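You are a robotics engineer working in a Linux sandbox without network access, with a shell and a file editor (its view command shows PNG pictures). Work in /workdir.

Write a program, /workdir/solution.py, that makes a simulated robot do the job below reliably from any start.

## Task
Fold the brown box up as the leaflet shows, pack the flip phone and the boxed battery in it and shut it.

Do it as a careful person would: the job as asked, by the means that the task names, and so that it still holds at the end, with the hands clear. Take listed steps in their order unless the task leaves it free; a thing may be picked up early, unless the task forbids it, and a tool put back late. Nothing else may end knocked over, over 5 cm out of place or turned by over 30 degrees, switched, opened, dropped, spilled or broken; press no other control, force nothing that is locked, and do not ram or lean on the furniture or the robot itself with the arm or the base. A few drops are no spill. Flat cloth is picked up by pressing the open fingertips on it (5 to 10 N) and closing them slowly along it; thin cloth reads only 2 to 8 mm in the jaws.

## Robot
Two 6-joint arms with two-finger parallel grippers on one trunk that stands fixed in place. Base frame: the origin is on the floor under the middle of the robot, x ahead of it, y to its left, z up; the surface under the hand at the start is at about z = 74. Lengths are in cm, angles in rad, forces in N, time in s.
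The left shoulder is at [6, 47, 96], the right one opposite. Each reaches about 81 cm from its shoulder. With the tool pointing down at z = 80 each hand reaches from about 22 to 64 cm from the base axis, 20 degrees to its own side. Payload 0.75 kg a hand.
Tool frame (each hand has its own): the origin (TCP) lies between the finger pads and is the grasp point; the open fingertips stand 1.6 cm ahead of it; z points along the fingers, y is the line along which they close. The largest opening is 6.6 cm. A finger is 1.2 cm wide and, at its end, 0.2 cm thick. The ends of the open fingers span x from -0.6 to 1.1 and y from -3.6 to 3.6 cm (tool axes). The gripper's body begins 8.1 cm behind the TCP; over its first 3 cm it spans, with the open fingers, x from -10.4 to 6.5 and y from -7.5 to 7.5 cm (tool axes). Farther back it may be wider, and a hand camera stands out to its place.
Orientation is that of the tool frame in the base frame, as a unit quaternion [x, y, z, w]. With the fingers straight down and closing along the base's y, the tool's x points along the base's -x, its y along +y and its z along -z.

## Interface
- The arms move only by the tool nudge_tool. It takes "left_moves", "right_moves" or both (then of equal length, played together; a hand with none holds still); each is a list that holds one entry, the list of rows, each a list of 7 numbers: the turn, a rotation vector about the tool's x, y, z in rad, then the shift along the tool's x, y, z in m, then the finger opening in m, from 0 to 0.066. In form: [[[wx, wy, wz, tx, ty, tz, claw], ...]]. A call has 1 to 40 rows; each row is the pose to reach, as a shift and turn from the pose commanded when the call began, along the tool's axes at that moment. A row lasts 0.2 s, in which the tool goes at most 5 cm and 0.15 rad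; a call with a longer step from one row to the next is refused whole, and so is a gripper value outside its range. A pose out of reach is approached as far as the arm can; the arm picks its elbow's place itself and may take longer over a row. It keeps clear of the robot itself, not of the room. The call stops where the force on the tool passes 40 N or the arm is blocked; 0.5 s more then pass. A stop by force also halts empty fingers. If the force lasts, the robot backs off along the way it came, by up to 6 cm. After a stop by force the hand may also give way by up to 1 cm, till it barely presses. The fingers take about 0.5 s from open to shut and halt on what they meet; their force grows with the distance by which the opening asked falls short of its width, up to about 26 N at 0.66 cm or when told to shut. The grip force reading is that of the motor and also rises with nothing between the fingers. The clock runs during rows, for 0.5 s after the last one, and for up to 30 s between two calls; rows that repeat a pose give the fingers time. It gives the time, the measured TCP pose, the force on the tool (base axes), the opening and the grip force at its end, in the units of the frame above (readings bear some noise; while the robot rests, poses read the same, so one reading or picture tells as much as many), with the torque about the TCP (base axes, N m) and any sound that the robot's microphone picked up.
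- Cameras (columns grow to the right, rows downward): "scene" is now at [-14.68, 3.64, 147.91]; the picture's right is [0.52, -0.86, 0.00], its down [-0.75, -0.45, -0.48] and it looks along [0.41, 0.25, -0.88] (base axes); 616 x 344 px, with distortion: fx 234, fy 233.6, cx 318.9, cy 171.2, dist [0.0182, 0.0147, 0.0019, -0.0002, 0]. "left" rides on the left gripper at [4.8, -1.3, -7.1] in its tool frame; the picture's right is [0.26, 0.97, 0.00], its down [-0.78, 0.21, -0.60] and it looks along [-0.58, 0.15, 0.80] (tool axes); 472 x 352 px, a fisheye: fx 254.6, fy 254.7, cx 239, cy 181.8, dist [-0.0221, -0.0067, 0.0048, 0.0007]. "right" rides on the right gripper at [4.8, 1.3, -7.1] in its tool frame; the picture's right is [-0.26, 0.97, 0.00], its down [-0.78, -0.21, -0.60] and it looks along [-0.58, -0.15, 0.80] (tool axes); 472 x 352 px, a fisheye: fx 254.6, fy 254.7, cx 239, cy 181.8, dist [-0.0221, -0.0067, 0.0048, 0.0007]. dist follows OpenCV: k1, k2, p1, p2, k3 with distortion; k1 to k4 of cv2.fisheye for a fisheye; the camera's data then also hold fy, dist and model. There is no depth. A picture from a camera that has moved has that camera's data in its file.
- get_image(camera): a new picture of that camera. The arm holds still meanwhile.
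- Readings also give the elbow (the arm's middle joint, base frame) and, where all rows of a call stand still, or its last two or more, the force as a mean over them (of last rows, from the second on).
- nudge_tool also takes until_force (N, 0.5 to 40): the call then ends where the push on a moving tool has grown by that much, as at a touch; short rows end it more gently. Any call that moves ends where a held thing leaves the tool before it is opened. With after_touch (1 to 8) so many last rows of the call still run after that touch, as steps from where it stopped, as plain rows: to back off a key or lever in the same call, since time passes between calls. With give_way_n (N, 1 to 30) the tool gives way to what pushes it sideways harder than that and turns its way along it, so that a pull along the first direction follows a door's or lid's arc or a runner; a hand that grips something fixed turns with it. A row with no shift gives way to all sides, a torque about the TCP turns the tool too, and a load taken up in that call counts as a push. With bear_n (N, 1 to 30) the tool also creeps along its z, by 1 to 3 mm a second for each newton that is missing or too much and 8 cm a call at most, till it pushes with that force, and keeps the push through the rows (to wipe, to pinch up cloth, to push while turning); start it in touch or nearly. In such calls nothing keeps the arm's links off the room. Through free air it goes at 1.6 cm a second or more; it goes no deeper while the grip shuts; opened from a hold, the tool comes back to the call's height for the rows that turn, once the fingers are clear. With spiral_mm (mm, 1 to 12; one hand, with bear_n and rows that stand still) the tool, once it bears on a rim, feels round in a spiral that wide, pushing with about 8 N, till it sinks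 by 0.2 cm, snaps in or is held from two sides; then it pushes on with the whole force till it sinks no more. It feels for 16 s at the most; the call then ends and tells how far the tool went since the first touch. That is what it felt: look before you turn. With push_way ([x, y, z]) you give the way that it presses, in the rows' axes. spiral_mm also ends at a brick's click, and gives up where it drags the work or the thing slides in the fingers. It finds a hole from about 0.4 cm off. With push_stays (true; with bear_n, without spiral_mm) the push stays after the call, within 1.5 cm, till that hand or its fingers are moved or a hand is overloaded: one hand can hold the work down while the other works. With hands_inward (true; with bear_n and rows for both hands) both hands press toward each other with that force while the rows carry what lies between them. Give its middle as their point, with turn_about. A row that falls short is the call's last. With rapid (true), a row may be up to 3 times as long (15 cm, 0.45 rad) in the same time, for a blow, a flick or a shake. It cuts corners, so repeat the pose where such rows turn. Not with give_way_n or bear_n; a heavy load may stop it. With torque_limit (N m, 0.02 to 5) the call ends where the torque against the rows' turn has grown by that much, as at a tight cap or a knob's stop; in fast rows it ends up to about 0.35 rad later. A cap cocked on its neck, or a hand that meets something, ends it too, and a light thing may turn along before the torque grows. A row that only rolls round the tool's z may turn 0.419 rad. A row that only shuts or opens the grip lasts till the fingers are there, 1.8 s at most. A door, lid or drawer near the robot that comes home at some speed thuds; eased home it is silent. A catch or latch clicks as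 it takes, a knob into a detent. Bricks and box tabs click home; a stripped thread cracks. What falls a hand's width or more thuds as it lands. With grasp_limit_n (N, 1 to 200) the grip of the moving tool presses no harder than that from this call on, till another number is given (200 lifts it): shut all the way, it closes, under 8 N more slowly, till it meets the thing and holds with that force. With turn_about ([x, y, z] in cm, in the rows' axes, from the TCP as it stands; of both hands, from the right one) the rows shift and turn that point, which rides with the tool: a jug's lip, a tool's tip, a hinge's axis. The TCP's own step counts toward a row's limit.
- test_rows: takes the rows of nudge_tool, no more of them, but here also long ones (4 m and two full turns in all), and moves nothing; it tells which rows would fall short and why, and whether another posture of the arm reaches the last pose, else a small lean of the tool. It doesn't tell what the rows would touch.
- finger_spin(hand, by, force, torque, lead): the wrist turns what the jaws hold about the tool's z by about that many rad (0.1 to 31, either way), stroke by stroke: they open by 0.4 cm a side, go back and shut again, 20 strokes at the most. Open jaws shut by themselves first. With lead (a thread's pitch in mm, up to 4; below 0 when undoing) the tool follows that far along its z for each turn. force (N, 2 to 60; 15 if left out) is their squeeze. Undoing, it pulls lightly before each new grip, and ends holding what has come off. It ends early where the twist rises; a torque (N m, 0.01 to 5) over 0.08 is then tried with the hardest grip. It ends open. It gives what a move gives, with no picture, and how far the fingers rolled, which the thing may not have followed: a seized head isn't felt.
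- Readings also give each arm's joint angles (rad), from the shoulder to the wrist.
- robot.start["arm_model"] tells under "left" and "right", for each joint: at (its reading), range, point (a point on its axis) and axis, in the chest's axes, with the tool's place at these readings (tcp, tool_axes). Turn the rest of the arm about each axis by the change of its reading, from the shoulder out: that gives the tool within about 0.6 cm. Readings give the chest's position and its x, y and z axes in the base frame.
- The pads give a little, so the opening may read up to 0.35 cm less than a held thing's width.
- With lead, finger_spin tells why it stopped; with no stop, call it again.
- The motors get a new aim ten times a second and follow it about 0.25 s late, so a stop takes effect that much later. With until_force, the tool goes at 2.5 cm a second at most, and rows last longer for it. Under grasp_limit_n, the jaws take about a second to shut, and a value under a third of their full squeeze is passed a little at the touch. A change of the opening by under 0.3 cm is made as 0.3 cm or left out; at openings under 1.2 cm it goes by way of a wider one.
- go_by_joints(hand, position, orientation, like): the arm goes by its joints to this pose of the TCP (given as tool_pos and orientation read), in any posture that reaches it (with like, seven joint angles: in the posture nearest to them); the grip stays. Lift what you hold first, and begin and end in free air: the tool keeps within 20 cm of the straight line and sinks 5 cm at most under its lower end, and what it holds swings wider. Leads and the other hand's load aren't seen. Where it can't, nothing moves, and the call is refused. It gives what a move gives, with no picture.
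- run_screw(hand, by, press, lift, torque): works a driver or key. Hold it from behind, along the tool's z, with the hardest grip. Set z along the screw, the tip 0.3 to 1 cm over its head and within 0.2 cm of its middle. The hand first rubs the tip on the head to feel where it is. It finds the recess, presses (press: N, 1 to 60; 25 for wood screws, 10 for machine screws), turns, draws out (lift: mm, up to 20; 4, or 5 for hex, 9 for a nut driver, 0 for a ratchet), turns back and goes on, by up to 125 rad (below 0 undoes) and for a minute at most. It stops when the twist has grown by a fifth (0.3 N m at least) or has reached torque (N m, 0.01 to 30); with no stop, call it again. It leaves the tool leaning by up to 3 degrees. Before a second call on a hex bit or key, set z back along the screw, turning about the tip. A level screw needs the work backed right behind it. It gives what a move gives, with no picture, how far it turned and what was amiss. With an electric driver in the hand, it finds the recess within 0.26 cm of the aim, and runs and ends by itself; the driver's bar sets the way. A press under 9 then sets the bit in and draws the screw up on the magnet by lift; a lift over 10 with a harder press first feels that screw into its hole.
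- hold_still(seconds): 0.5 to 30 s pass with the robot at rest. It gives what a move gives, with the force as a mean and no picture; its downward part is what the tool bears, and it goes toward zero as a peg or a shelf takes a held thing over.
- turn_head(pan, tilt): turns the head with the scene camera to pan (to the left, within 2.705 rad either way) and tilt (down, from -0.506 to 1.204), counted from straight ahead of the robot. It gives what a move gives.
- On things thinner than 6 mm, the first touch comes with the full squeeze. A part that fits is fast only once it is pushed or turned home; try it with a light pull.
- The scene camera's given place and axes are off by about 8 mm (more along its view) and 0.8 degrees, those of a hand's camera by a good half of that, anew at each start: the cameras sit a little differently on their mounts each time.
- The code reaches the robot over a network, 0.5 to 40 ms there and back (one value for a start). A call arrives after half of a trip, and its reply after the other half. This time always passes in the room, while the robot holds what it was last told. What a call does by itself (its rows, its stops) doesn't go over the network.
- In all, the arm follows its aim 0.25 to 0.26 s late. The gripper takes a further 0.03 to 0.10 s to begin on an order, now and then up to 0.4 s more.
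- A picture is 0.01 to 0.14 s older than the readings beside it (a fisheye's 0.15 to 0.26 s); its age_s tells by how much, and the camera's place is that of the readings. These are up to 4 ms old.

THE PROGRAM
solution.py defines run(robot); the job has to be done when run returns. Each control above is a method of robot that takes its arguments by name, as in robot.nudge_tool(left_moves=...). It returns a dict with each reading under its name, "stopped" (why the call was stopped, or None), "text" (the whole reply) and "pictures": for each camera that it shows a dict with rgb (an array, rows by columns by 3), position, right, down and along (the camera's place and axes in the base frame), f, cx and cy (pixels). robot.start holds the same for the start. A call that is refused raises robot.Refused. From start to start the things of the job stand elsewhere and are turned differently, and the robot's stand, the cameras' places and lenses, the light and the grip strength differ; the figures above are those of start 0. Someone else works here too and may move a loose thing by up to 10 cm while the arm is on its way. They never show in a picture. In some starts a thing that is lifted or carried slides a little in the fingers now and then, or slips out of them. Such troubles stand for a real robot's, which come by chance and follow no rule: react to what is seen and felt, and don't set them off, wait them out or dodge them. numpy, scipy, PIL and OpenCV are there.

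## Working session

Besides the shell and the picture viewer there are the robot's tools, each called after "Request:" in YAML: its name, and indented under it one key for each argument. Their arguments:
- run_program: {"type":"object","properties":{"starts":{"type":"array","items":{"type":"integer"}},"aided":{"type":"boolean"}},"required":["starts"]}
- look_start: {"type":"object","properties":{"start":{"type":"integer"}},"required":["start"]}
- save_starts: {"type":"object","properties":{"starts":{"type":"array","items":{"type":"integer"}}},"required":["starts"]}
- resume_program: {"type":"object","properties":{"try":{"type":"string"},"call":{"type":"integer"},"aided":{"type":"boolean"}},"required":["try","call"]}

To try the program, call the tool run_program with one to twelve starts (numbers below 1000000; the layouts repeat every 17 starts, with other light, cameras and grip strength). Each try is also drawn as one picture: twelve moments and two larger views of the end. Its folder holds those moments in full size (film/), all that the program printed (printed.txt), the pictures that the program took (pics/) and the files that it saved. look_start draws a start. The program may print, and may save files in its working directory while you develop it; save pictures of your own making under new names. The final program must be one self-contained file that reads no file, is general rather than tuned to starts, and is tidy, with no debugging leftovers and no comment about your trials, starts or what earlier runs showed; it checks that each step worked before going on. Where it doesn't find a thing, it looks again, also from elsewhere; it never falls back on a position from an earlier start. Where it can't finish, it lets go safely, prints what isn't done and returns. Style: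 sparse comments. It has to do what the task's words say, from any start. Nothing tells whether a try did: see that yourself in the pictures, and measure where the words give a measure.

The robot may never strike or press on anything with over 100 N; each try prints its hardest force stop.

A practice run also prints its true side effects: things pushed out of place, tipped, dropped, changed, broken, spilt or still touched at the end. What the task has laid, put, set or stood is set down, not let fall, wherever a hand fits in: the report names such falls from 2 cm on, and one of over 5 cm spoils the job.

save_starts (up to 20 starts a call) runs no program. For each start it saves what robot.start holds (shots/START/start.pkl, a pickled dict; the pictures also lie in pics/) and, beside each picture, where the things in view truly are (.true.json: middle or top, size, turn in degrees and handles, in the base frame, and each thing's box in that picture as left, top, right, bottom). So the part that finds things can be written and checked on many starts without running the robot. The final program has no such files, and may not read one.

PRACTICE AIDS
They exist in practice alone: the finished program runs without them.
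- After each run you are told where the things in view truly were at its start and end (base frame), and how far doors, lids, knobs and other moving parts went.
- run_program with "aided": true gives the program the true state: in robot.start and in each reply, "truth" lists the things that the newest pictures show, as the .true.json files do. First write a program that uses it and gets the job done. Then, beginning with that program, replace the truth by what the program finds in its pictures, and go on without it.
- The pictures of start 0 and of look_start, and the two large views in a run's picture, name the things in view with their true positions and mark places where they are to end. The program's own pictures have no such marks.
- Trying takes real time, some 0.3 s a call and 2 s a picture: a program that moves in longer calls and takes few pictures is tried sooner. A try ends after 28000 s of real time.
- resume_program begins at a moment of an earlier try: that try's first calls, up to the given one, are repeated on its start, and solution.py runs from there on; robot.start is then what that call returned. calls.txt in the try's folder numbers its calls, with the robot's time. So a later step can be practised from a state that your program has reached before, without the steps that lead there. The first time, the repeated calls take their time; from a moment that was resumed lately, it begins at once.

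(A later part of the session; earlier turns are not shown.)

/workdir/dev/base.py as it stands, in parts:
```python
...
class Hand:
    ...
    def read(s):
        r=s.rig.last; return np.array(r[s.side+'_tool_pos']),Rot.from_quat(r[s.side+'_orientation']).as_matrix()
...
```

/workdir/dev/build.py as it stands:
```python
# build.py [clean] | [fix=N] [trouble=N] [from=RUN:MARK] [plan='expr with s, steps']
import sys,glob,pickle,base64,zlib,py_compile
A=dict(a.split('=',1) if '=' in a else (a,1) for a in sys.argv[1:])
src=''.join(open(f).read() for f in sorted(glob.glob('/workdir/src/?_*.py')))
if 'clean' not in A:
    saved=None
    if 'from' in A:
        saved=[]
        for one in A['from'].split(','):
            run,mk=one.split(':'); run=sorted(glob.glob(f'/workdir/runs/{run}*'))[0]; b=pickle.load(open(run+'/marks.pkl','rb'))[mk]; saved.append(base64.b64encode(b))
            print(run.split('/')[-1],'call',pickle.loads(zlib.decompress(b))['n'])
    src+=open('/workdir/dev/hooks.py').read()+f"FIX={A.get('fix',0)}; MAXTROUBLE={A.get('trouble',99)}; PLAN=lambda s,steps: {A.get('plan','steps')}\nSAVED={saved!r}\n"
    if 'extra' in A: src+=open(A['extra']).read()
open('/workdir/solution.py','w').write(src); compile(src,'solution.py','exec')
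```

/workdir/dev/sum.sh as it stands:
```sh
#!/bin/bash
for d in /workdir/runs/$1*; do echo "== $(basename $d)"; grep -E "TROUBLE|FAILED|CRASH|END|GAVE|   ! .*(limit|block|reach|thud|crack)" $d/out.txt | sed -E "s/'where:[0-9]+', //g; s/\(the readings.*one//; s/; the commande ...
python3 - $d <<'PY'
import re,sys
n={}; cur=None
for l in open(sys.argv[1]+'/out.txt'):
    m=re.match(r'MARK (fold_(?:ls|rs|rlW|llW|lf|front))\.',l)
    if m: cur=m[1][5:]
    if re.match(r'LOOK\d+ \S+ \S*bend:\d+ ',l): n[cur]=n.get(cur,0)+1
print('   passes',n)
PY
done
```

Request:
run_program:
  starts: [40,42,44,46,47,48,49,50,51,52]
  aided: true

```text
start 40: the program ran to its end; ended at 1144 s after 779 calls; force stops 0; side effects: none; picture: runs/065_start40/film.png
truly, at the start (base frame, cm): brown box middle [37.3, 15.5, 74.1], turned -87.0 degrees; flip phone middle [42.1, 42.7, 74.9], turned -9.0 degrees; brown box inside top [37.5, 15.5, 74.3], turned -87.0 degrees; boxed battery middle [35.1, -5.7, 74.8], turned -18.0 degrees; brown box right side middle [37.9, 4.2, 74.1], turned to 0.0 degrees (shut 90.0, open 0.0); brown box right front ear middle [29.9, 3.8, 74.1], turned to -0.0 degrees (shut 90.0, open 0.0); brown box right back ear middle [45.7, 4.6, 74.1], turned to 0.0 degrees (shut 90.0, open 0.0); brown box front wall middle [29.5, 15.1, 74.1], turned to -0.0 degrees (shut 90.0, open 0.0); brown box wall top middle [27.0, 14.9, 74.1], turned to -0.0 degrees (shut 90.0, open 0.0); brown box inner wall middle [24.6, 14.8, 74.1], turned to -0.0 degrees (shut 90.0, open 0.0); brown box right lid wing middle [53.2, 6.1, 74.1], turned to 0.0 degrees (shut 90.0, open 0.0); brown box back wall middle [45.1, 15.9, 74.1], turned to -0.0 degrees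 (shut 90.0, open 0.0); brown box left side middle [36.7, 26.8, 74.1], turned to 0.0 degrees (shut 90.0, open 0.0); brown box left back ear middle [44.5, 27.2, 74.1], turned to 0.0 degrees (shut 90.0, open 0.0); brown box left front ear middle [28.7, 26.3, 74.1], turned to -0.0 degrees (shut 90.0, open 0.0); brown box lid middle [52.4, 16.3, 74.1], turned to -0.0 degrees (shut 90.0, open 0.0)
truly, at the end (base frame, cm): brown box inside top [38.3, 1.9, 74.3], turned 2.0 degrees; red charging lead middle [34.0, -30.9, 74.2]; brown box wall top middle [38.5, -3.6, 78.4], turned to 94.0 degrees (shut 90.0, open 0.0); red small plug middle [47.1, -27.7, 74.4], turned -90.0 degrees; brown box front wall middle [38.5, -3.9, 76.3], turned to 89.3 degrees (shut 90.0, open 0.0); brown box inner wall middle [38.4, -3.2, 76.3], turned to 85.0 degrees (shut 90.0, open 0.0); brown box lid flap middle [38.4, -2.8, 76.7], turned to 86.2 degrees (shut 90.0, open 0.0); red large plug middle [47.2, -34.1, 74.4], turned -90.0 degrees; yellow charging lead middle [34.0, -43.7, 74.2]; brown box left side middle [29.1, 1.5, 76.3], turned to 90.0 degrees (shut 90.0, open 0.0); brown box left lid wing middle [29.7, 2.0, 76.9], turned to 95.6 degrees (shut 90.0, open 0.0); brown box lid middle [38.3, 2.5, 78.4], turned to 93.2 degrees (shut 90.0, open 0.0); yellow small plug middle [47.1, -40.5, 74.4], turned -90.0 degrees; brown box right side middle [47.4, 2.1, 76.3], turned to 89.8 degrees (shut 90.0, open 0.0); brown box left back ear middle [31.4, 6.9, 76.3], turned to 89.3 degrees (shut 90.0, open 0.0); yellow large plug middle [47.2, -46.9, 74.4], turned -90.0 degrees
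truly, parts that move: brown box right side turns from 90 (shut) to 0 (open) degrees: 0 at the start, 0 to 143.5 on the way, 89.8 at the end; brown box right front ear turns from 90 (shut) to 0 (open) degrees: -0 at the start, -16 to 158.5 on the way, 89.5 at the end; brown box right back ear turns from 90 (shut) to 0 (open) degrees: 0 at the start, -16.4 to 155.9 on the way, 89.3 at the end; brown box front wall turns from 90 (shut) to 0 (open) degrees: -0 at the start, -0.2 to 90.9 on the way, 89.3 at the end; brown box wall top turns from 90 (shut) to 0 (open) degrees: -0 at the start, -0 to 98.6 on the way, 94 at the end; brown box inner wall turns from 90 (shut) to 0 (open) degrees: -0 at the start, -1.3 to 109.4 on the way, 85 at the end; brown box right lid wing turns from 90 (shut) to 0 (open) degrees: 0 at the start, 0 to 158.6 on the way, 93.4 at the end; brown box back wall turns from 90 (shut) to 0 (open) degrees: -0 at the start, -0.4 to 90.6 on the way, 87.1 at the end

start 42: the program ran to its end; ended at 1022 s after 683 calls; force stops 0; side effects: none; picture: runs/065_start42/film.png
truly, at the start (base frame, cm): brown box middle [34.4, 15.3, 74.1], turned -57.0 degrees; flip phone middle [45.1, 47.9, 74.9], turned -76.0 degrees; brown box inside top [34.5, 15.4, 74.3], turned -57.0 degrees; boxed battery middle [45.2, -8.8, 74.8], turned -80.0 degrees; brown box right front ear middle [33.7, 1.4, 74.1], turned to -0.0 degrees (shut 90.0, open 0.0); brown box right side middle [40.5, 5.8, 74.1], turned to 0.0 degrees (shut 90.0, open 0.0); brown box front wall middle [27.8, 11.0, 74.1], turned to -0.0 degrees (shut 90.0, open 0.0); brown box wall top middle [25.7, 9.7, 74.1], turned to -0.0 degrees (shut 90.0, open 0.0); brown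 box inner wall middle [23.6, 8.4, 74.1], turned to -0.0 degrees (shut 90.0, open 0.0); brown box right back ear middle [47.0, 10.0, 74.1], turned to 0.0 degrees (shut 90.0, open 0.0); brown box left lid wing middle [41.7, 32.2, 74.1], turned to 0.0 degrees (shut 90.0, open 0.0); brown box back wall middle [40.9, 19.5, 74.1], turned to -0.0 degrees (shut 90.0, open 0.0); brown box left back ear middle [34.8, 29.0, 74.1], turned to 0.0 degrees (shut 90.0, open 0.0); brown box right lid wing middle [52.8, 15.0, 74.1], turned to 0.0 degrees (shut 90.0, open 0.0); brown box left front ear middle [21.5, 20.4, 74.1], turned to -0.0 degrees (shut 90.0, open 0.0); red small plug middle [42.1, -27.7, 74.4], turned -90.0 degrees
truly, at the end (base frame, cm): brown box inside top [38.0, 2.7, 74.3], turned 1.0 degrees; red charging lead middle [29.0, -30.9, 74.2]; red small plug middle [42.1, -27.7, 74.4], turned -90.0 degrees; red large plug middle [42.1, -34.1, 74.4], turned -90.0 degrees; brown box wall top middle [38.0, -2.9, 78.4], turned to 94.1 degrees (shut 90.0, open 0.0); brown box left front ear middle [31.6, -3.0, 76.3], turned to 89.5 degrees (shut 90.0, open 0.0); brown box front wall middle [38.1, -3.2, 76.3], turned to 89.3 degrees (shut 90.0, open 0.0); brown box inner wall middle [38.0, -2.5, 76.3], turned to 84.9 degrees (shut 90.0, open 0.0); brown box lid flap middle [38.0, -2.0, 76.3], turned to 84.6 degrees (shut 90.0, open 0.0); yellow small plug middle [42.1, -40.5, 74.4], turned -90.0 degrees; yellow charging lead middle [29.0, -43.7, 74.2]; brown box left side middle [28.8, 2.3, 76.3], turned to 89.8 degrees (shut 90.0, open 0.0); brown box lid middle [38.0, 3.2, 78.3], turned to 94.9 degrees (shut 90.0, open 0.0); brown box left lid wing middle [29.4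, 2.9, 76.7], turned to 93.8 degrees (shut 90.0, open 0.0); yellow large plug middle [42.1, -46.9, 74.4], turned -90.0 degrees; brown box right side middle [47.1, 2.6, 76.3], turned to 89.8 degrees (shut 90.0, open 0.0)
truly, parts that move: brown box right front ear turns from 90 (shut) to 0 (open) degrees: -0 at the start, -30.2 to 155.1 on the way, 89.5 at the end; brown box right side turns from 90 (shut) to 0 (open) degrees: 0 at the start, 0 to 147.1 on the way, 89.8 at the end; brown box front wall turns from 90 (shut) to 0 (open) degrees: -0 at the start, -0.4 to 90.7 on the way, 89.3 at the end; brown box wall top turns from 90 (shut) to 0 (open) degrees: -0 at the start, -0.1 to 97.9 on the way, 94.1 at the end; brown box inner wall turns from 90 (shut) to 0 (open) degrees: -0 at the start, -0.1 to 104.7 on the way, 84.9 at the end; brown box right back ear turns from 90 (shut) to 0 (open) degrees: 0 at the start, -30.1 to 157.1 on the way, 89.3 at the end; brown box left lid wing turns from 90 (shut) to 0 (open) degrees: 0 at the start, 0 to 159.9 on the way, 93.8 at the end; brown box back wall turns from 90 (shut) to 0 (open) degrees: -0 at the start, -0.5 to 90.6 on the way, 87.2 at the end

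start 44: the program ran to its end; ended at 1054 s after 709 calls; force stops 0; side effects: none; picture: runs/065_start44/film.png
truly, at the start (base frame, cm): brown box middle [41.9, 18.7, 74.1], turned -104.0 degrees; flip phone middle [53.5, 40.0, 74.9], turned 122.0 degrees; brown box inside top [42.0, 18.6, 74.3], turned -104.0 degrees; boxed battery middle [49.8, -14.1, 74.8], turned 146.0 degrees; brown box right side middle [39.1, 7.7, 74.1], turned to 0.0 degrees (shut 90.0, open 0.0); brown box right front ear middle [31.3, 9.6, 74.1], turned to -0.0 degrees (shut 90.0, open 0.0); brown box right back ear middle [46.7, 5.8, 74.1], turned to 0.0 degrees (shut 90.0, open 0.0); brown box left front ear middle [36.8, 31.6, 74.1], turned to -0.0 degrees (shut 90.0, open 0.0); brown box front wall middle [34.3, 20.6, 74.1], turned to 0.0 degrees (shut 90.0, open 0.0); brown box left side middle [44.6, 29.7, 74.1], turned to 0.0 degrees (shut 90.0, open 0.0); brown box right lid wing middle [54.3, 5.0, 74.2], turned to 0.0 degrees (shut 90.0, open 0.0); brown box wall top middle [31.8, 21.2, 74.1], turned to -0.0 degrees (shut 90.0, open 0.0); brown box inner wall middle [29.5, 21.8, 74.1], turned to -0.0 degrees (shut 90.0, open 0.0); brown box back wall middle [49.4, 16.8, 74.1], turned to 0.0 degrees (shut 90.0, open 0.0); brown box left back ear middle [52.1, 27.8, 74.1], turned to 0.0 degrees (shut 90.0, open 0.0); brown box lid middle [56.5, 15.0, 74.2], turned to 0.0 degrees (shut 90.0, open 0.0)
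truly, at the end (base frame, cm): brown box inside top [38.1, 1.7, 74.3], turned 0.0 degrees; red charging lead middle [34.0, -30.9, 74.2]; brown box wall top middle [38.2, -3.8, 78.4], turned to 93.9 degrees (shut 90.0, open 0.0); red small plug middle [47.1, -27.7, 74.4], turned -90.0 degrees; brown box front wall middle [38.2, -4.1, 76.3], turned to 89.3 degrees (shut 90.0, open 0.0); brown box inner wall middle [38.2, -3.4, 76.3], turned to 85.2 degrees (shut 90.0, open 0.0); brown box lid flap middle [38.2, -3.0, 76.3], turned to 84.4 degrees (shut 90.0, open 0.0); red large plug middle [47.1, -34.1, 74.4], turned -90.0 degrees; yellow charging lead middle [34.0, -43.7, 74.2]; brown box left side middle [29.0, 1.5, 76.3], turned to 90.2 degrees (shut 90.0, open 0.0); brown box left lid wing middle [29.6, 2.0, 76.7], turned to 95.1 degrees (shut 90.0, open 0.0); brown box lid middle [38.1, 2.3, 78.2], turned to 95.1 degrees (shut 90.0, open 0.0); yellow small plug middle [47.1, -40.5, 74.4], turned -90.0 degrees; brown box right side middle [47.3, 1.6, 76.3], turned to 89.8 degrees (shut 90.0, open 0.0); brown box left back ear middle [31.4, 6.9, 76.3], turned to 89.4 degrees (shut 90.0, open 0.0); yellow large plug middle [47.1, -46.9, 74.4], turned -90.0 degrees
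truly, parts that move: brown box right side turns from 90 (shut) to 0 (open) degrees: 0 at the start, 0 to 150.2 on the way, 89.8 at the end; brown box right front ear turns from 90 (shut) to 0 (open) degrees: -0 at the start, -34.9 to 157.6 on the way, 89.5 at the end; brown box right back ear turns from 90 (shut) to 0 (open) degrees: 0 at the start, -35.4 to 154.9 on the way, 89.3 at the end; brown box left front ear turns from 90 (shut) to 0 (open) degrees: -0 at the start, -67.8 to 153.9 on the way, 89.6 at the end; brown box front wall turns from 90 (shut) to 0 (open) degrees: 0 at the start, -0.2 to 90.6 on the way, 89.3 at the end; brown box left side turns from 90 (shut) to 0 (open) degrees: 0 at the start, 0 to 157.4 on the way, 90.2 at the end; brown box right lid wing turns from 90 (shut) to 0 (open) degrees: 0 at the start, 0 to 162.6 on the way, 95.1 at the end; brown box wall top turns from 90 (shut) to 0 (open) degrees: -0 at the start, -0 to 98.2 on the way, 93.9 at the end

start 46: the program ran to its end; ended at 943 s after 659 calls; force stops 1, the hardest at 40 N; side effects: none; picture: runs/065_start46/film.png
truly, at the start (base frame, cm): brown box middle [35.8, 17.0, 74.1], turned -101.0 degrees; flip phone middle [50.1, 40.5, 74.9], turned 49.0 degrees; brown box inside top [35.9, 17.0, 74.3], turned -101.0 degrees; boxed battery middle [50.8, -13.0, 74.8], turned 104.0 degrees; brown box left side middle [38.0, 28.1, 74.1], turned to 0.0 degrees (shut 90.0, open 0.0); brown box left front ear middle [30.2, 29.7, 74.1], turned to -0.0 degrees (shut 90.0, open 0.0); brown box left back ear middle [45.6, 26.5, 74.1], turned to 0.0 degrees (shut 90.0, open 0.0); brown box front wall middle [28.1, 18.6, 74.1], turned to -0.0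 degrees (shut 90.0, open 0.0); brown box wall top middle [25.7, 19.1, 74.1], turned to -0.0 degrees (shut 90.0, open 0.0); brown box right side middle [33.5, 5.9, 74.1], turned to 0.0 degrees (shut 90.0, open 0.0); brown box right back ear middle [41.1, 4.4, 74.1], turned to 0.0 degrees (shut 90.0, open 0.0); brown box back wall middle [43.4, 15.5, 74.1], turned to -0.0 degrees (shut 90.0, open 0.0); brown box inner wall middle [23.3, 19.6, 74.1], turned to -0.0 degrees (shut 90.0, open 0.0); brown box right front ear middle [25.7, 7.6, 74.1], turned to -0.0 degrees (shut 90.0, open 0.0); brown box left lid wing middle [52.9, 24.0, 74.1], turned to 0.0 degrees (shut 90.0, open 0.0); brown box right lid wing middle [48.8, 3.9, 74.1], turned to 0.0 degrees (shut 90.0, open 0.0)
truly, at the end (base frame, cm): brown box inside top [37.7, 2.6, 74.3], turned -1.0 degrees; red charging lead middle [34.0, -30.9, 74.2]; brown box wall top middle [37.6, -2.9, 78.4], turned to 93.9 degrees (shut 90.0, open 0.0); red small plug middle [47.1, -27.7, 74.4], turned -90.0 degrees; brown box left front ear middle [31.1, -2.8, 76.3], turned to 89.5 degrees (shut 90.0, open 0.0); brown box front wall middle [37.6, -3.2, 76.3], turned to 89.3 degrees (shut 90.0, open 0.0); brown box inner wall middle [37.6, -2.5, 76.3], turned to 85.2 degrees (shut 90.0, open 0.0); brown box lid flap middle [37.6, -2.0, 76.4], turned to 84.8 degrees (shut 90.0, open 0.0); red large plug middle [47.2, -34.1, 74.4], turned -90.0 degrees; yellow charging lead middle [34.0, -43.7, 74.2]; brown box left side middle [28.5, 2.6, 76.3], turned to 89.8 degrees (shut 90.0, open 0.0); brown box lid middle [37.7, 3.2, 78.3], turned to 94.7 degrees (shut 90.0, open 0.0); brown box left lid wing middle [29.1, 3.1,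 76.7], turned to 96.4 degrees (shut 90.0, open 0.0); yellow small plug middle [47.1, -40.5, 74.4], turned -90.0 degrees; brown box right side middle [46.8, 2.3, 76.3], turned to 89.8 degrees (shut 90.0, open 0.0); brown box left back ear middle [31.0, 7.9, 76.3], turned to 89.3 degrees (shut 90.0, open 0.0)
truly, parts that move: brown box left side turns from 90 (shut) to 0 (open) degrees: 0 at the start, 0 to 146.3 on the way, 89.8 at the end; brown box left front ear turns from 90 (shut) to 0 (open) degrees: -0 at the start, -23.1 to 157.2 on the way, 89.5 at the end; brown box left back ear turns from 90 (shut) to 0 (open) degrees: 0 at the start, -23.5 to 157.6 on the way, 89.3 at the end; brown box front wall turns from 90 (shut) to 0 (open) degrees: -0 at the start, -0.2 to 90.9 on the way, 89.3 at the end; brown box wall top turns from 90 (shut) to 0 (open) degrees: -0 at the start, -0.1 to 98.1 on the way, 93.9 at the end; brown box right side turns from 90 (shut) to 0 (open) degrees: 0 at the start, 0 to 148.2 on the way, 89.8 at the end; brown box right back ear turns from 90 (shut) to 0 (open) degrees: 0 at the start, -27.8 to 157.5 on the way, 89.3 at the end; brown box back wall turns from 90 (shut) to 0 (open) degrees: -0 at the start, -0.5 to 90.6 on the way, 87.2 at the end

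start 47: the program ran to its end; ended at 1036 s after 710 calls; force stops 0; side effects: none; picture: runs/065_start47/film.png
truly, at the start (base frame, cm): brown box middle [35.3, 12.7, 74.1], turned -79.0 degrees; flip phone middle [44.7, 41.4, 74.9], turned -177.0 degrees; brown box inside top [35.4, 12.7, 74.3], turned -79.0 degrees; boxed battery middle [42.2, -5.8, 74.8], turned 121.0 degrees; brown box right side middle [37.4, 1.6, 74.1], turned to 0.0 degrees (shut 90.0, open 0.0); brown box right front ear middle [29.5, 0.1, 74.1], turned to -0.0 degrees (shut 90.0, open 0.0); brown box right back ear middle [45.0, 3.1, 74.1], turned to 0.0 degrees (shut 90.0, open 0.0); brown box front wall middle [27.6, 11.2, 74.1], turned to -0.0 degrees (shut 90.0, open 0.0); brown box wall top middle [25.1, 10.7, 74.1], turned to -0.0 degrees (shut 90.0, open 0.0); brown box inner wall middle [22.7, 10.2, 74.1], turned to -0.0 degrees (shut 90.0, open 0.0); red small plug middle [42.1, -22.7, 74.4], turned -90.0 degrees; brown box right lid wing middle [52.3, 5.6, 74.1], turned to 0.0 degrees (shut 90.0, open 0.0); brown box back wall middle [43.0, 14.2, 74.1], turned to -0.0 degrees (shut 90.0, open 0.0); brown box left back ear middle [40.7, 25.3, 74.1], turned to 0.0 degrees (shut 90.0, open 0.0); brown box left side middle [33.1, 23.8, 74.1], turned to 0.0 degrees (shut 90.0, open 0.0); red charging lead middle [29.0, -25.9, 74.2]
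truly, at the end (base frame, cm): brown box inside top [38.0, 2.4, 74.3], turned 0.0 degrees; red charging lead middle [29.0, -25.9, 74.2]; red small plug middle [42.1, -22.7, 74.4], turned -90.0 degrees; red large plug middle [42.1, -29.1, 74.4], turned -90.0 degrees; brown box wall top middle [38.1, -3.1, 78.4], turned to 94.1 degrees (shut 90.0, open 0.0); brown box left front ear middle [31.6, -3.2, 76.3], turned to 89.5 degrees (shut 90.0, open 0.0); yellow small plug middle [42.1, -35.5, 74.4], turned -90.0 degrees; yellow charging lead middle [29.0, -38.7, 74.2]; brown box front wall middle [38.1, -3.5, 76.3], turned to 89.3 degrees (shut 90.0, open 0.0); brown box inner wall middle [38.1, -2.8, 76.3], turned to 85.0 degrees (shut 90.0, open 0.0); brown box lid flap middle [38.1, -2.3, 76.6], turned to 85.7 degrees (shut 90.0, open 0.0); yellow large plug middle [42.1, -41.9, 74.4], turned -90.0 degrees; brown box left side middle [28.9, 2.1, 76.3], turned to 89.8 degrees (shut 90.0, open 0.0); brown box left lid wing middle [29.5, 2.6, 76.8], turned to 94.8 degrees (shut 90.0, open 0.0); brown box lid middle [38.0, 2.9, 78.4], turned to 93.7 degrees (shut 90.0, open 0.0); brown box right side middle [47.2, 2.3, 76.3], turned to 89.8 degrees (shut 90.0, open 0.0)
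truly, parts that move: brown box right side turns from 90 (shut) to 0 (open) degrees: 0 at the start, 0 to 148.7 on the way, 89.8 at the end; brown box right front ear turns from 90 (shut) to 0 (open) degrees: -0 at the start, -28.9 to 157.7 on the way, 89.5 at the end; brown box right back ear turns from 90 (shut) to 0 (open) degrees: 0 at the start, -29.5 to 159 on the way, 89.3 at the end; brown box front wall turns from 90 (shut) to 0 (open) degrees: -0 at the start, -2.8 to 90.8 on the way, 89.3 at the end; brown box wall top turns from 90 (shut) to 0 (open) degrees: -0 at the start, -0.1 to 98 on the way, 94.1 at the end; brown box inner wall turns from 90 (shut) to 0 (open) degrees: -0 at the start, -0.8 to 109.3 on the way, 85 at the end; brown box right lid wing turns from 90 (shut) to 0 (open) degrees: 0 at the start, 0 to 163.7 on the way, 95.8 at the end; brown box back wall turns from 90 (shut) to 0 (open) degrees: -0 at the start, -0.5 to 90.6 on the way, 87.1 at the end

start 48: the program ran to its end; ended at 1102 s after 716 calls; force stops 0; side effects: none; picture: runs/065_start48/film.png
truly, at the start (base frame, cm): brown box middle [37.2, 8.6, 74.1], turned -82.0 degrees; flip phone middle [30.8, 37.3, 74.9], turned -78.0 degrees; brown box inside top [37.3, 8.7, 74.3], turned -82.0 degrees; boxed battery middle [53.7, -10.7, 74.8], turned 57.0 degrees; brown box left side middle [35.7, 19.9, 74.1], turned to 0.0 degrees (shut 90.0, open 0.0); brown box left back ear middle [43.4, 20.9, 74.1], turned to 0.0 degrees (shut 90.0, open 0.0); brown box left front ear middle [27.7, 18.8, 74.1], turned to -0.0 degrees (shut 90.0, open 0.0); brown box left lid wing middle [51.1, 20.8, 74.1], turned to 0.0 degrees (shut 90.0, open 0.0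); brown box back wall middle [44.9, 9.7, 74.1], turned to -0.0 degrees (shut 90.0, open 0.0); brown box front wall middle [29.4, 7.6, 74.1], turned to -0.0 degrees (shut 90.0, open 0.0); brown box wall top middle [26.9, 7.3, 74.1], turned to -0.0 degrees (shut 90.0, open 0.0); brown box inner wall middle [24.5, 7.0, 74.1], turned to -0.0 degrees (shut 90.0, open 0.0); brown box lid middle [52.2, 10.6, 74.1], turned to -0.0 degrees (shut 90.0, open 0.0); yellow large plug middle [42.1, -46.9, 74.4], turned -90.0 degrees; yellow charging lead middle [29.0, -43.7, 74.2]; brown box lid flap middle [59.0, 11.5, 74.1], turned to 0.0 degrees (shut 90.0, open 0.0)
truly, at the end (base frame, cm): brown box inside top [38.3, 2.6, 74.3], turned 0.0 degrees; red charging lead middle [29.0, -30.9, 74.2]; red small plug middle [42.1, -27.7, 74.4], turned -90.0 degrees; red large plug middle [42.1, -34.1, 74.4], turned -90.0 degrees; brown box wall top middle [38.3, -2.9, 78.4], turned to 94.0 degrees (shut 90.0, open 0.0); brown box left front ear middle [31.8, -2.9, 76.3], turned to 89.5 degrees (shut 90.0, open 0.0); brown box front wall middle [38.3, -3.2, 76.3], turned to 89.3 degrees (shut 90.0, open 0.0); brown box inner wall middle [38.3, -2.5, 76.3], turned to 85.1 degrees (shut 90.0, open 0.0); brown box lid flap middle [38.3, -2.1, 76.6], turned to 85.8 degrees (shut 90.0, open 0.0); yellow small plug middle [42.1, -40.5, 74.4], turned -90.0 degrees; yellow charging lead middle [29.0, -43.7, 74.2]; brown box lid middle [38.3, 3.2, 78.4], turned to 93.7 degrees (shut 90.0, open 0.0); brown box left side middle [29.1, 2.5, 76.3], turned to 90.0 degrees (shut 90.0, open 0.0); brown box left lid wing middle [29.7, 3.0, 76.8], turned to 95.8 degrees (shut 90.0, open 0.0); yellow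 large plug middle [42.1, -46.9, 74.4], turned -90.0 degrees; brown box right side middle [47.4, 2.5, 76.3], turned to 89.8 degrees (shut 90.0, open 0.0)
truly, parts that move: brown box left side turns from 90 (shut) to 0 (open) degrees: 0 at the start, 0 to 155.1 on the way, 90 at the end; brown box left back ear turns from 90 (shut) to 0 (open) degrees: 0 at the start, -60.9 to 158 on the way, 89.3 at the end; brown box left front ear turns from 90 (shut) to 0 (open) degrees: -0 at the start, -60.9 to 156.4 on the way, 89.5 at the end; brown box left lid wing turns from 90 (shut) to 0 (open) degrees: 0 at the start, 0 to 165.1 on the way, 95.8 at the end; brown box back wall turns from 90 (shut) to 0 (open) degrees: -0 at the start, -0.5 to 90.6 on the way, 87.1 at the end; brown box front wall turns from 90 (shut) to 0 (open) degrees: -0 at the start, -0.3 to 90.7 on the way, 89.3 at the end; brown box wall top turns from 90 (shut) to 0 (open) degrees: -0 at the start, -0 to 98.5 on the way, 94 at the end; brown box inner wall turns from 90 (shut) to 0 (open) degrees: -0 at the start, -1.2 to 106.7 on the way, 85.1 at the end

start 49: the program ran to its end; ended at 1038 s after 679 calls; force stops 0; side effects: none; picture: runs/065_start49/film.png
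truly, at the start (base frame, cm): brown box middle [35.6, 18.3, 74.1], turned -85.0 degrees; flip phone middle [42.5, 40.0, 74.9], turned -86.0 degrees; brown box inside top [35.8, 18.3, 74.3], turned -85.0 degrees; boxed battery middle [30.3, -14.0, 74.8], turned -48.0 degrees; brown box right front ear middle [28.7, 6.3, 74.1], turned to -0.0 degrees (shut 90.0, open 0.0); brown box right side middle [36.7, 7.1, 74.1], turned to 0.0 degrees (shut 90.0, open 0.0); brown box front wall middle [27.8, 17.6, 74.1], turned to -0.0 degrees (shut 90.0, open 0.0); brown box wall top middle [25.4, 17.4, 74.1], turned to -0.0 degrees (shut 90.0, open 0.0); brown box inner wall middle [22.9, 17.2, 74.1], turned to -0.0 degrees (shut 90.0, open 0.0); brown box right back ear middle [44.4, 7.8, 74.1], turned to 0.0 degrees (shut 90.0, open 0.0); brown box back wall middle [43.4, 19.0, 74.1], turned to -0.0 degrees (shut 90.0, open 0.0); brown box left side middle [34.6, 29.6, 74.1], turned to 0.0 degrees (shut 90.0, open 0.0); brown box left front ear middle [26.6, 28.9, 74.1], turned to -0.0 degrees (shut 90.0, open 0.0); brown box right lid wing middle [51.9, 9.5, 74.1], turned to 0.0 degrees (shut 90.0, open 0.0); brown box left back ear middle [42.3, 30.3, 74.1], turned to 0.0 degrees (shut 90.0, open 0.0); brown box lid middle [50.7, 19.7, 74.1], turned to -0.0 degrees (shut 90.0, open 0.0)
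truly, at the end (base frame, cm): brown box inside top [37.4, 2.5, 74.3], turned -1.0 degrees; red charging lead middle [29.0, -30.9, 74.2]; red small plug middle [42.1, -27.7, 74.4], turned -90.0 degrees; red large plug middle [42.1, -34.1, 74.4], turned -90.0 degrees; brown box wall top middle [37.2, -3.0, 78.4], turned to 94.1 degrees (shut 90.0, open 0.0); brown box front wall middle [37.2, -3.4, 76.3], turned to 89.3 degrees (shut 90.0, open 0.0); brown box inner wall middle [37.3, -2.6, 76.3], turned to 85.0 degrees (shut 90.0, open 0.0); brown box lid flap middle [37.3, -2.2, 76.6], turned to 86.0 degrees (shut 90.0, open 0.0); yellow small plug middle [42.1, -40.5, 74.4], turned -90.0 degrees; yellow charging lead middle [29.0, -43.7, 74.2]; brown box lid middle [37.4, 3.0, 78.4], turned to 93.5 degrees (shut 90.0, open 0.0); brown box left side middle [28.2, 2.5, 76.3], turned to 89.8 degrees (shut 90.0, open 0.0); brown box left lid wing middle [28.8, 3.0, 76.8], turned to 95.6 degrees (shut 90.0, open 0.0); yellow large plug middle [42.1, -46.9, 74.4], turned -90.0 degrees; brown box right side middle [46.5, 2.1, 76.3], turned to 89.8 degrees (shut 90.0, open 0.0); brown box left back ear middle [30.8, 7.8, 76.3], turned to 89.3 degrees (shut 90.0, open 0.0)
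truly, parts that move: brown box right front ear turns from 90 (shut) to 0 (open) degrees: -0 at the start, -27.8 to 155.8 on the way, 89.5 at the end; brown box right side turns from 90 (shut) to 0 (open) degrees: 0 at the start, 0 to 148.1 on the way, 89.8 at the end; brown box front wall turns from 90 (shut) to 0 (open) degrees: -0 at the start, -0.1 to 90.8 on the way, 89.3 at the end; brown box wall top turns from 90 (shut) to 0 (open) degrees: -0 at the start, -0.1 to 98.6 on the way, 94.1 at the end; brown box inner wall turns from 90 (shut) to 0 (open) degrees: -0 at the start, -0.7 to 108.2 on the way, 85 at the end; brown box right back ear turns from 90 (shut) to 0 (open) degrees: 0 at the start, -27.8 to 156.9 on the way, 89.3 at the end; brown box back wall turns from 90 (shut) to 0 (open) degrees: -0 at the start, -1 to 90.6 on the way, 87.1 at the end; brown box left side turns from 90 (shut) to 0 (open) degrees: 0 at the start, 0 to 151.9 on the way, 89.8 at the end

start 50: the program ran to its end; ended at 1010 s after 669 calls; force stops 0; side effects: none; picture: runs/065_start50/film.png
truly, at the start (base frame, cm): brown box middle [35.9, 12.7, 74.1], turned -54.0 degrees; flip phone middle [35.9, 46.1, 74.9], turned 133.0 degrees; brown box inside top [36.0, 12.8, 74.3], turned -54.0 degrees; boxed battery middle [29.8, -9.7, 74.8], turned -44.0 degrees; brown box inner wall middle [25.5, 5.3, 74.1], turned to -0.0 degrees (shut 90.0, open 0.0); brown box wall top middle [27.5, 6.7, 74.1], turned to -0.0 degrees (shut 90.0, open 0.0); brown box front wall middle [29.5, 8.2, 74.1], turned to -0.0 degrees (shut 90.0, open 0.0); brown box right front ear middle [35.9, -1.1, 74.1], turned to -0.0 degrees (shut 90.0, open 0.0); brown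 box right side middle [42.4, 3.5, 74.1], turned to 0.0 degrees (shut 90.0, open 0.0); brown box left front ear middle [22.8, 17.3, 74.1], turned to -0.0 degrees (shut 90.0, open 0.0); brown box left side middle [29.3, 21.9, 74.1], turned to 0.0 degrees (shut 90.0, open 0.0); brown box left back ear middle [35.6, 26.4, 74.1], turned to 0.0 degrees (shut 90.0, open 0.0); brown box back wall middle [42.2, 17.3, 74.1], turned to -0.0 degrees (shut 90.0, open 0.0); brown box left lid wing middle [42.4, 30.0, 74.1], turned to 0.0 degrees (shut 90.0, open 0.0); brown box right back ear middle [48.7, 8.0, 74.1], turned to 0.0 degrees (shut 90.0, open 0.0); brown box lid middle [48.2, 21.5, 74.1], turned to -0.0 degrees (shut 90.0, open 0.0)
truly, at the end (base frame, cm): brown box inside top [38.0, 2.5, 74.3], turned -1.0 degrees; red charging lead middle [34.0, -30.9, 74.2]; red small plug middle [47.1, -27.7, 74.4], turned -90.0 degrees; brown box wall top middle [37.9, -3.0, 78.4], turned to 94.1 degrees (shut 90.0, open 0.0); brown box left front ear middle [31.5, -3.0, 76.3], turned to 89.5 degrees (shut 90.0, open 0.0); brown box front wall middle [37.9, -3.4, 76.3], turned to 89.3 degrees (shut 90.0, open 0.0); brown box inner wall middle [37.9, -2.7, 76.3], turned to 84.9 degrees (shut 90.0, open 0.0); brown box lid flap middle [37.9, -2.2, 76.7], turned to 86.3 degrees (shut 90.0, open 0.0); red large plug middle [47.1, -34.1, 74.4], turned -90.0 degrees; yellow charging lead middle [34.0, -43.7, 74.2]; brown box left side middle [28.8, 2.4, 76.3], turned to 89.8 degrees (shut 90.0, open 0.0); brown box lid middle [38.0, 3.0, 78.4], turned to 93.1 degrees (shut 90.0, open 0.0); brown box left lid wing middle [29.4, 2.9, 76.9], turned to 94.7 degrees (shut 90.0, open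 0.0); yellow small plug middle [47.1, -40.5, 74.4], turned -90.0 degrees; brown box right side middle [47.1, 2.2, 76.3], turned to 89.8 degrees (shut 90.0, open 0.0); yellow large plug middle [47.1, -46.9, 74.4], turned -90.0 degrees
truly, parts that move: brown box inner wall turns from 90 (shut) to 0 (open) degrees: -0 at the start, -0.2 to 109.2 on the way, 84.9 at the end; brown box wall top turns from 90 (shut) to 0 (open) degrees: -0 at the start, -0.1 to 98.5 on the way, 94.1 at the end; brown box front wall turns from 90 (shut) to 0 (open) degrees: -0 at the start, -0.2 to 90.8 on the way, 89.3 at the end; brown box right front ear turns from 90 (shut) to 0 (open) degrees: -0 at the start, -27.8 to 156.2 on the way, 89.5 at the end; brown box right side turns from 90 (shut) to 0 (open) degrees: 0 at the start, 0 to 148.3 on the way, 89.8 at the end; brown box left front ear turns from 90 (shut) to 0 (open) degrees: -0 at the start, -27.8 to 154.2 on the way, 89.5 at the end; brown box left side turns from 90 (shut) to 0 (open) degrees: 0 at the start, 0 to 148.3 on the way, 89.8 at the end; brown box left back ear turns from 90 (shut) to 0 (open) degrees: 0 at the start, -28.3 to 154.4 on the way, 89.3 at the end

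start 51: the program ran to its end; ended at 1126 s after 752 calls; force stops 0; side effects: none; picture: runs/065_start51/film.png
truly, at the start (base frame, cm): brown box middle [35.6, 15.4, 74.1], turned -108.0 degrees; flip phone middle [43.4, 42.3, 74.9], turned -143.0 degrees; brown box inside top [35.8, 15.4, 74.3], turned -108.0 degrees; boxed battery middle [43.8, -9.8, 74.8], turned 30.0 degrees; brown box left side middle [39.1, 26.2, 74.1], turned to 0.0 degrees (shut 90.0, open 0.0); brown box left back ear middle [46.5, 23.8, 74.1], turned to 0.0 degrees (shut 90.0, open 0.0); brown box left front ear middle [31.4, 28.6, 74.1], turned to -0.0 degrees (shut 90.0, open 0.0); brown box right side middle [32.1, 4.7, 74.1], turned to 0.0 degrees (shut 90.0, open 0.0); brown box right front ear middle [24.5, 7.2, 74.1], turned to -0.0 degrees (shut 90.0, open 0.0); brown box right back ear middle [39.5, 2.3, 74.1], turned to 0.0 degrees (shut 90.0, open 0.0); brown box left lid wing middle [53.4, 20.4, 74.1], turned to 0.0 degrees (shut 90.0, open 0.0); brown box right lid wing middle [47.1, 0.9, 74.1], turned to 0.0 degrees (shut 90.0, open 0.0); brown box front wall middle [28.2, 17.8, 74.1], turned to -0.0 degrees (shut 90.0, open 0.0); brown box back wall middle [43.0, 13.0, 74.1], turned to -0.0 degrees (shut 90.0, open 0.0); brown box wall top middle [25.8, 18.6, 74.1], turned to -0.0 degrees (shut 90.0, open 0.0); brown box inner wall middle [23.5, 19.4, 74.1], turned to -0.0 degrees (shut 90.0, open 0.0)
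truly, at the end (base frame, cm): brown box inside top [37.9, 2.0, 74.3], turned -1.0 degrees; red charging lead middle [29.0, -25.9, 74.2]; red small plug middle [42.1, -22.7, 74.4], turned -90.0 degrees; red large plug middle [42.2, -29.1, 74.4], turned -90.0 degrees; brown box wall top middle [37.7, -3.6, 78.4], turned to 94.0 degrees (shut 90.0, open 0.0); yellow small plug middle [42.1, -35.5, 74.4], turned -90.0 degrees; yellow charging lead middle [29.0, -38.7, 74.2]; brown box front wall middle [37.7, -3.9, 76.3], turned to 89.3 degrees (shut 90.0, open 0.0); brown box inner wall middle [37.7, -3.2, 76.3], turned to 85.1 degrees (shut 90.0, open 0.0); brown box lid flap middle [37.8, -2.7, 76.2], turned to 83.9 degrees (shut 90.0, open 0.0); yellow large plug middle [42.2, -41.9, 74.4], turned -90.0 degrees; brown box lid middle [37.9, 2.5, 78.2], turned to 95.5 degrees (shut 90.0, open 0.0); brown box left side middle [28.7, 2.0, 76.3], turned to 90.2 degrees (shut 90.0, open 0.0); brown box left lid wing middle [29.4, 2.5, 76.6], turned to 96.3 degrees (shut 90.0, open 0.0); brown box right side middle [47.0, 1.6, 76.3], turned to 89.9 degrees (shut 90.0, open 0.0); brown box left back ear middle [31.3, 7.3, 76.3], turned to 89.4 degrees (shut 90.0, open 0.0)
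truly, parts that move: brown box left side turns from 90 (shut) to 0 (open) degrees: 0 at the start, 0 to 155.1 on the way, 90.2 at the end; brown box left back ear turns from 90 (shut) to 0 (open) degrees: 0 at the start, -60.6 to 155.1 on the way, 89.4 at the end; brown box left front ear turns from 90 (shut) to 0 (open) degrees: -0 at the start, -60.7 to 156.4 on the way, 89.6 at the end; brown box right side turns from 90 (shut) to 0 (open) degrees: 0 at the start, 0 to 143.8 on the way, 89.9 at the end; brown box right front ear turns from 90 (shut) to 0 (open) degrees: -0 at the start, -16.9 to 155.4 on the way, 89.9 at the end; brown box right back ear turns from 90 (shut) to 0 (open) degrees: 0 at the start, -17.2 to 159.2 on the way, 89.4 at the end; brown box left lid wing turns from 90 (shut) to 0 (open) degrees: 0 at the start, 0 to 162.5 on the way, 96.3 at the end; brown box right lid wing turns from 90 (shut) to 0 (open) degrees: 0 at the start, 0 to 168 on the way, 98.8 at the end

start 52: the program ran to its end; ended at 1125 s after 765 calls; force stops 0; side effects: none; picture: runs/065_start52/film.png
truly, at the start (base frame, cm): brown box middle [37.2, 15.3, 74.1], turned -103.0 degrees; flip phone middle [48.8, 40.7, 74.9], turned 165.0 degrees; brown box inside top [37.3, 15.3, 74.3], turned -103.0 degrees; boxed battery middle [45.6, -14.4, 74.8], turned -53.0 degrees; brown box left back ear middle [47.2, 24.6, 74.1], turned to 0.0 degrees (shut 90.0, open 0.0); brown box left side middle [39.7, 26.3, 74.1], turned to 0.0 degrees (shut 90.0, open 0.0); brown box left lid wing middle [54.4, 21.8, 74.1], turned to 0.0 degrees (shut 90.0, open 0.0); brown box left front ear middle [31.9, 28.1, 74.1], turned to -0.0 degrees (shut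 90.0, open 0.0); brown box right front ear middle [26.8, 6.1, 74.1], turned to -0.0 degrees (shut 90.0, open 0.0); brown box right side middle [34.6, 4.3, 74.1], turned to 0.0 degrees (shut 90.0, open 0.0); box leaflet middle [74.5, 24.6, 87.3], turned -89.0 degrees; brown box right back ear middle [42.2, 2.6, 74.1], turned to 0.0 degrees (shut 90.0, open 0.0); brown box back wall middle [44.8, 13.6, 74.1], turned to -0.0 degrees (shut 90.0, open 0.0); brown box lid middle [51.9, 11.9, 74.1], turned to -0.0 degrees (shut 90.0, open 0.0); brown box front wall middle [29.5, 17.1, 74.1], turned to -0.0 degrees (shut 90.0, open 0.0); brown box wall top middle [27.1, 17.6, 74.1], turned to -0.0 degrees (shut 90.0, open 0.0)
truly, at the end (base frame, cm): brown box inside top [38.9, 1.9, 74.3], turned 1.0 degrees; red charging lead middle [34.0, -30.9, 74.2]; red small plug middle [47.1, -27.7, 74.4], turned -90.0 degrees; brown box wall top middle [38.9, -3.6, 78.4], turned to 94.1 degrees (shut 90.0, open 0.0); brown box front wall middle [38.9, -3.9, 76.3], turned to 89.3 degrees (shut 90.0, open 0.0); red large plug middle [47.1, -34.1, 74.4], turned -90.0 degrees; brown box inner wall middle [38.9, -3.2, 76.3], turned to 84.9 degrees (shut 90.0, open 0.0); brown box lid flap middle [38.9, -2.8, 76.7], turned to 86.3 degrees (shut 90.0, open 0.0); yellow charging lead middle [34.0, -43.7, 74.2]; yellow small plug middle [47.1, -40.5, 74.4], turned -90.0 degrees; brown box left side middle [29.7, 1.6, 76.3], turned to 90.0 degrees (shut 90.0, open 0.0); brown box left lid wing middle [30.3, 2.1, 76.9], turned to 96.4 degrees (shut 90.0, open 0.0); brown box lid middle [38.9, 2.5, 78.4], turned to 93.2 degrees (shut 90.0, open 0.0); yellow large plug middle [47.1, -46.9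, 74.4], turned -90.0 degrees; brown box right side middle [48.0, 1.9, 76.3], turned to 89.8 degrees (shut 90.0, open 0.0); brown box left back ear middle [32.1, 7.0, 76.3], turned to 89.3 degrees (shut 90.0, open 0.0)
truly, parts that move: brown box left back ear turns from 90 (shut) to 0 (open) degrees: 0 at the start, -50.4 to 154.8 on the way, 89.3 at the end; brown box left side turns from 90 (shut) to 0 (open) degrees: 0 at the start, -0.1 to 151.3 on the way, 90 at the end; brown box left lid wing turns from 90 (shut) to 0 (open) degrees: 0 at the start, 0 to 163.2 on the way, 96.4 at the end; brown box left front ear turns from 90 (shut) to 0 (open) degrees: -0 at the start, -50.4 to 154.4 on the way, 89.5 at the end; brown box right front ear turns from 90 (shut) to 0 (open) degrees: -0 at the start, -17.7 to 157.1 on the way, 89.5 at the end; brown box right side turns from 90 (shut) to 0 (open) degrees: 0 at the start, 0 to 144.1 on the way, 89.8 at the end; brown box right back ear turns from 90 (shut) to 0 (open) degrees: 0 at the start, -18.1 to 156.3 on the way, 89.3 at the end; brown box back wall turns from 90 (shut) to 0 (open) degrees: -0 at the start, -0.4 to 90.6 on the way, 87.1 at the end
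```

```bash
cd /workdir; bash dev/sum.sh 065 190 7
```

```text
== 065_start40
END t=1144 {rs: 90, rfe: 90, rbe: 89, fw: 89, wt: 94, iw: 85, rlW: 93, bw: 87, ls: 90, lbe: 89, lfe: 90, l: 93, llW: 96, lf: 86}
   passes {'ls': 5, 'rs': 6, 'front': 3, 'rlW': 5, 'llW': 5, 'lf': 4}
== 065_start42
END t=1022 {rfe: 90, rs: 90, fw: 89, wt: 94, iw: 85, rbe: 89, llW: 94, bw: 87, lbe: 89, rlW: 95, lfe: 90, lf: 85, ls: 90, l: 95}
   passes {'ls': 4, 'rs': 5, 'front': 3, 'rlW': 4, 'llW': 3, 'lf': 3}
== 065_start44
END t=1054 {rs: 90, rfe: 90, rbe: 89, lfe: 90, fw: 89, ls: 90, rlW: 95, wt: 94, iw: 85, bw: 87, lbe: 89, l: 95, llW: 95, lf: 84}
   passes {'ls': 5, 'rs': 5, 'front': 2, 'rlW': 3, 'llW': 3, 'lf': 3}
== 065_start46
   ! #94 stopped in row 4 (left hand): the force on the tool passed its limit at 40 N 
TROUBLE #94 stopped in row 4 (left hand): the force on the tool passed its limit at 40 N  [fold_sides:1294, fold:1288, bend:1247, path:216]
END t=943 {ls: 90, lfe: 90, lbe: 89, fw: 89, wt: 94, rs: 90, rbe: 89, bw: 87, iw: 85, rfe: 90, llW: 96, rlW: 95, l: 95, lf: 85}
   passes {'ls': 3, 'rs': 4, 'front': 2, 'rlW': 4, 'llW': 3, 'lf': 2}
== 065_start47
END t=1036 {rs: 90, rfe: 90, rbe: 89, fw: 89, wt: 94, iw: 85, rlW: 96, bw: 87, lbe: 89, ls: 90, llW: 95, lfe: 90, l: 94, lf: 86}
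   passes {'ls': 4, 'rs': 6, 'front': 3, 'rlW': 3, 'llW': 4, 'lf': 3}
== 065_start48
END t=1102 {ls: 90, lbe: 89, lfe: 90, llW: 96, bw: 87, fw: 89, wt: 94, iw: 85, l: 94, lf: 86, rfe: 90, rs: 90, rbe: 89, rlW: 92}
   passes {'ls': 4, 'rs': 6, 'front': 4, 'rlW': 4, 'llW': 3, 'lf': 3}
== 065_start49
END t=1038 {rfe: 90, rs: 90, fw: 89, wt: 94, iw: 85, rbe: 89, bw: 87, ls: 90, lfe: 90, rlW: 97, lbe: 89, l: 94, llW: 96, lf: 86}
   passes {'ls': 5, 'rs': 6, 'front': 2, 'rlW': 4, 'llW': 3, 'lf': 3}
== 065_start50
END t=1010 {iw: 85, wt: 94, fw: 89, rfe: 90, rs: 90, lfe: 90, ls: 90, lbe: 89, bw: 87, llW: 95, rbe: 89, l: 93, lf: 86, rlW: 95}
   passes {'ls': 4, 'rs': 7, 'front': 2, 'rlW': 3, 'llW': 3, 'lf': 3}
== 065_start51
END t=1126 {ls: 90, lbe: 89, lfe: 90, rs: 90, rfe: 90, rbe: 89, llW: 96, rlW: 99, fw: 89, bw: 87, wt: 94, iw: 85, l: 96, lf: 84}
   passes {'ls': 5, 'rs': 7, 'front': 3, 'rlW': 4, 'llW': 4, 'lf': 3}
== 065_start52
END t=1125 {lbe: 89, ls: 90, llW: 96, lfe: 90, rfe: 90, rs: 90, rbe: 89, bw: 87, l: 93, fw: 89, wt: 94, iw: 85, rlW: 97, lf: 86}
   passes {'ls': 5, 'rs': 7, 'front': 2, 'rlW': 4, 'llW': 4, 'lf': 4}
```

```bash
cd /workdir && cp -r src dev/src_065 && python3 dev/build.py clean && python3 - <<'EOF'
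import ast,re,collections
s=open('solution.py').read(); t=ast.parse(s)
words=collections.Counter(re.findall(r'[A-Za-z_]\w*',s))
names=set()
for n in ast.walk(t):
    if isinstance(n,(ast.FunctionDef,ast.ClassDef)): names.add(n.name)
    elif isinstance(n,ast.Name) and isinstance(n.ctx,ast.Store): names.add(n.id)
    elif isinstance(n,ast.alias): names.add(n.asname or n.name)
    elif isinstance(n,ast.Attribute) and isinstance(n.ctx,ast.Store): names.add(n.attr)
print('used once:',[n for n in names if words[n]==1])
for f in ast.walk(t):
    if isinstance(f,ast.FunctionDef):
        st={n.id for n in ast.walk(f) if isinstance(n,ast.Name) and isinstance(n.ctx,ast.Store)}|{a.arg for a in f.args.args}
        ld={n.id for n in ast.walk(f) if isinstance(n,ast.Name) and isinstance(n.ctx,ast.Load)}
        if st-ld-{'_','self'}: print(f.name,'unused',st-ld-{'_','self'})
print(len(s.split('\n')),'lines; max',max(map(len,s.split('\n'))))
EOF
grep -nE "open\(|truth|pickle|print\(|sleep" solution.py; grep -nE "^\s*#" solution.py | cut -c1-140
```

```text
used once: []
1922 lines; max 120
1919:            print(f'Not done: {", ".join(name for name, _ in steps[done:])} ({reason}).')
31:# ---------------------------------------------------------------- geometry
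87:# ---------------------------------------------------------------- arms
284:                    # narrow openings are asked for at once, as each change there goes by way of a wider one
344:                # a pinched flap that slides in the jaws is no reason to stop
363:# ---------------------------------------------------------------- the blank
516:# ---------------------------------------------------------------- pictures
602:# ---------------------------------------------------------------- tracking
813:# ---------------------------------------------------------------- the things to pack
818:# marks on the top face: colour class, weight, and the rectangle along and across the thing
907:# ---------------------------------------------------------------- the job
910:# where the box lies for each step: x, y and heading
917:# swing, elevation and roll of the hand for the first looks, which calibrate its arm and camera
920:# a point of the crease, the way into the flap, and the flap's length
925:# back wall, lid, the finger's place on the lid, the tool's elevation and its opening
979:    # ---- the box as last seen
1021:    # ---- looking
1105:    # ---- moving the box
1199:    # ---- sides, wings and flap
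1206:        # joint friction takes up part of the push where the hand leans toward its shoulder
1253:            # a hard squeeze makes the inner finger slide unless the rising flap already weighs on the hand
1303:    # ---- ears
1342:                # the finger rises on its way, so that the ear does not drag on the base or catch in the slot
1379:    # ---- front wall and hem
1510:    # ---- phone and battery
1742:    # ---- lid
1862:    # ---- the whole
```

```bash
cd /workdir && python3 dev/build.py clean && wc -l solution.py && python3 -c "import ast;ast.parse(open('solution.py').read())" && grep -n "truth\|open(\|print(" solution.py | head
```

```text
1921 solution.py
1919:            print(f'Not done: {", ".join(name for name, _ in steps[done:])} ({reason}).')
```

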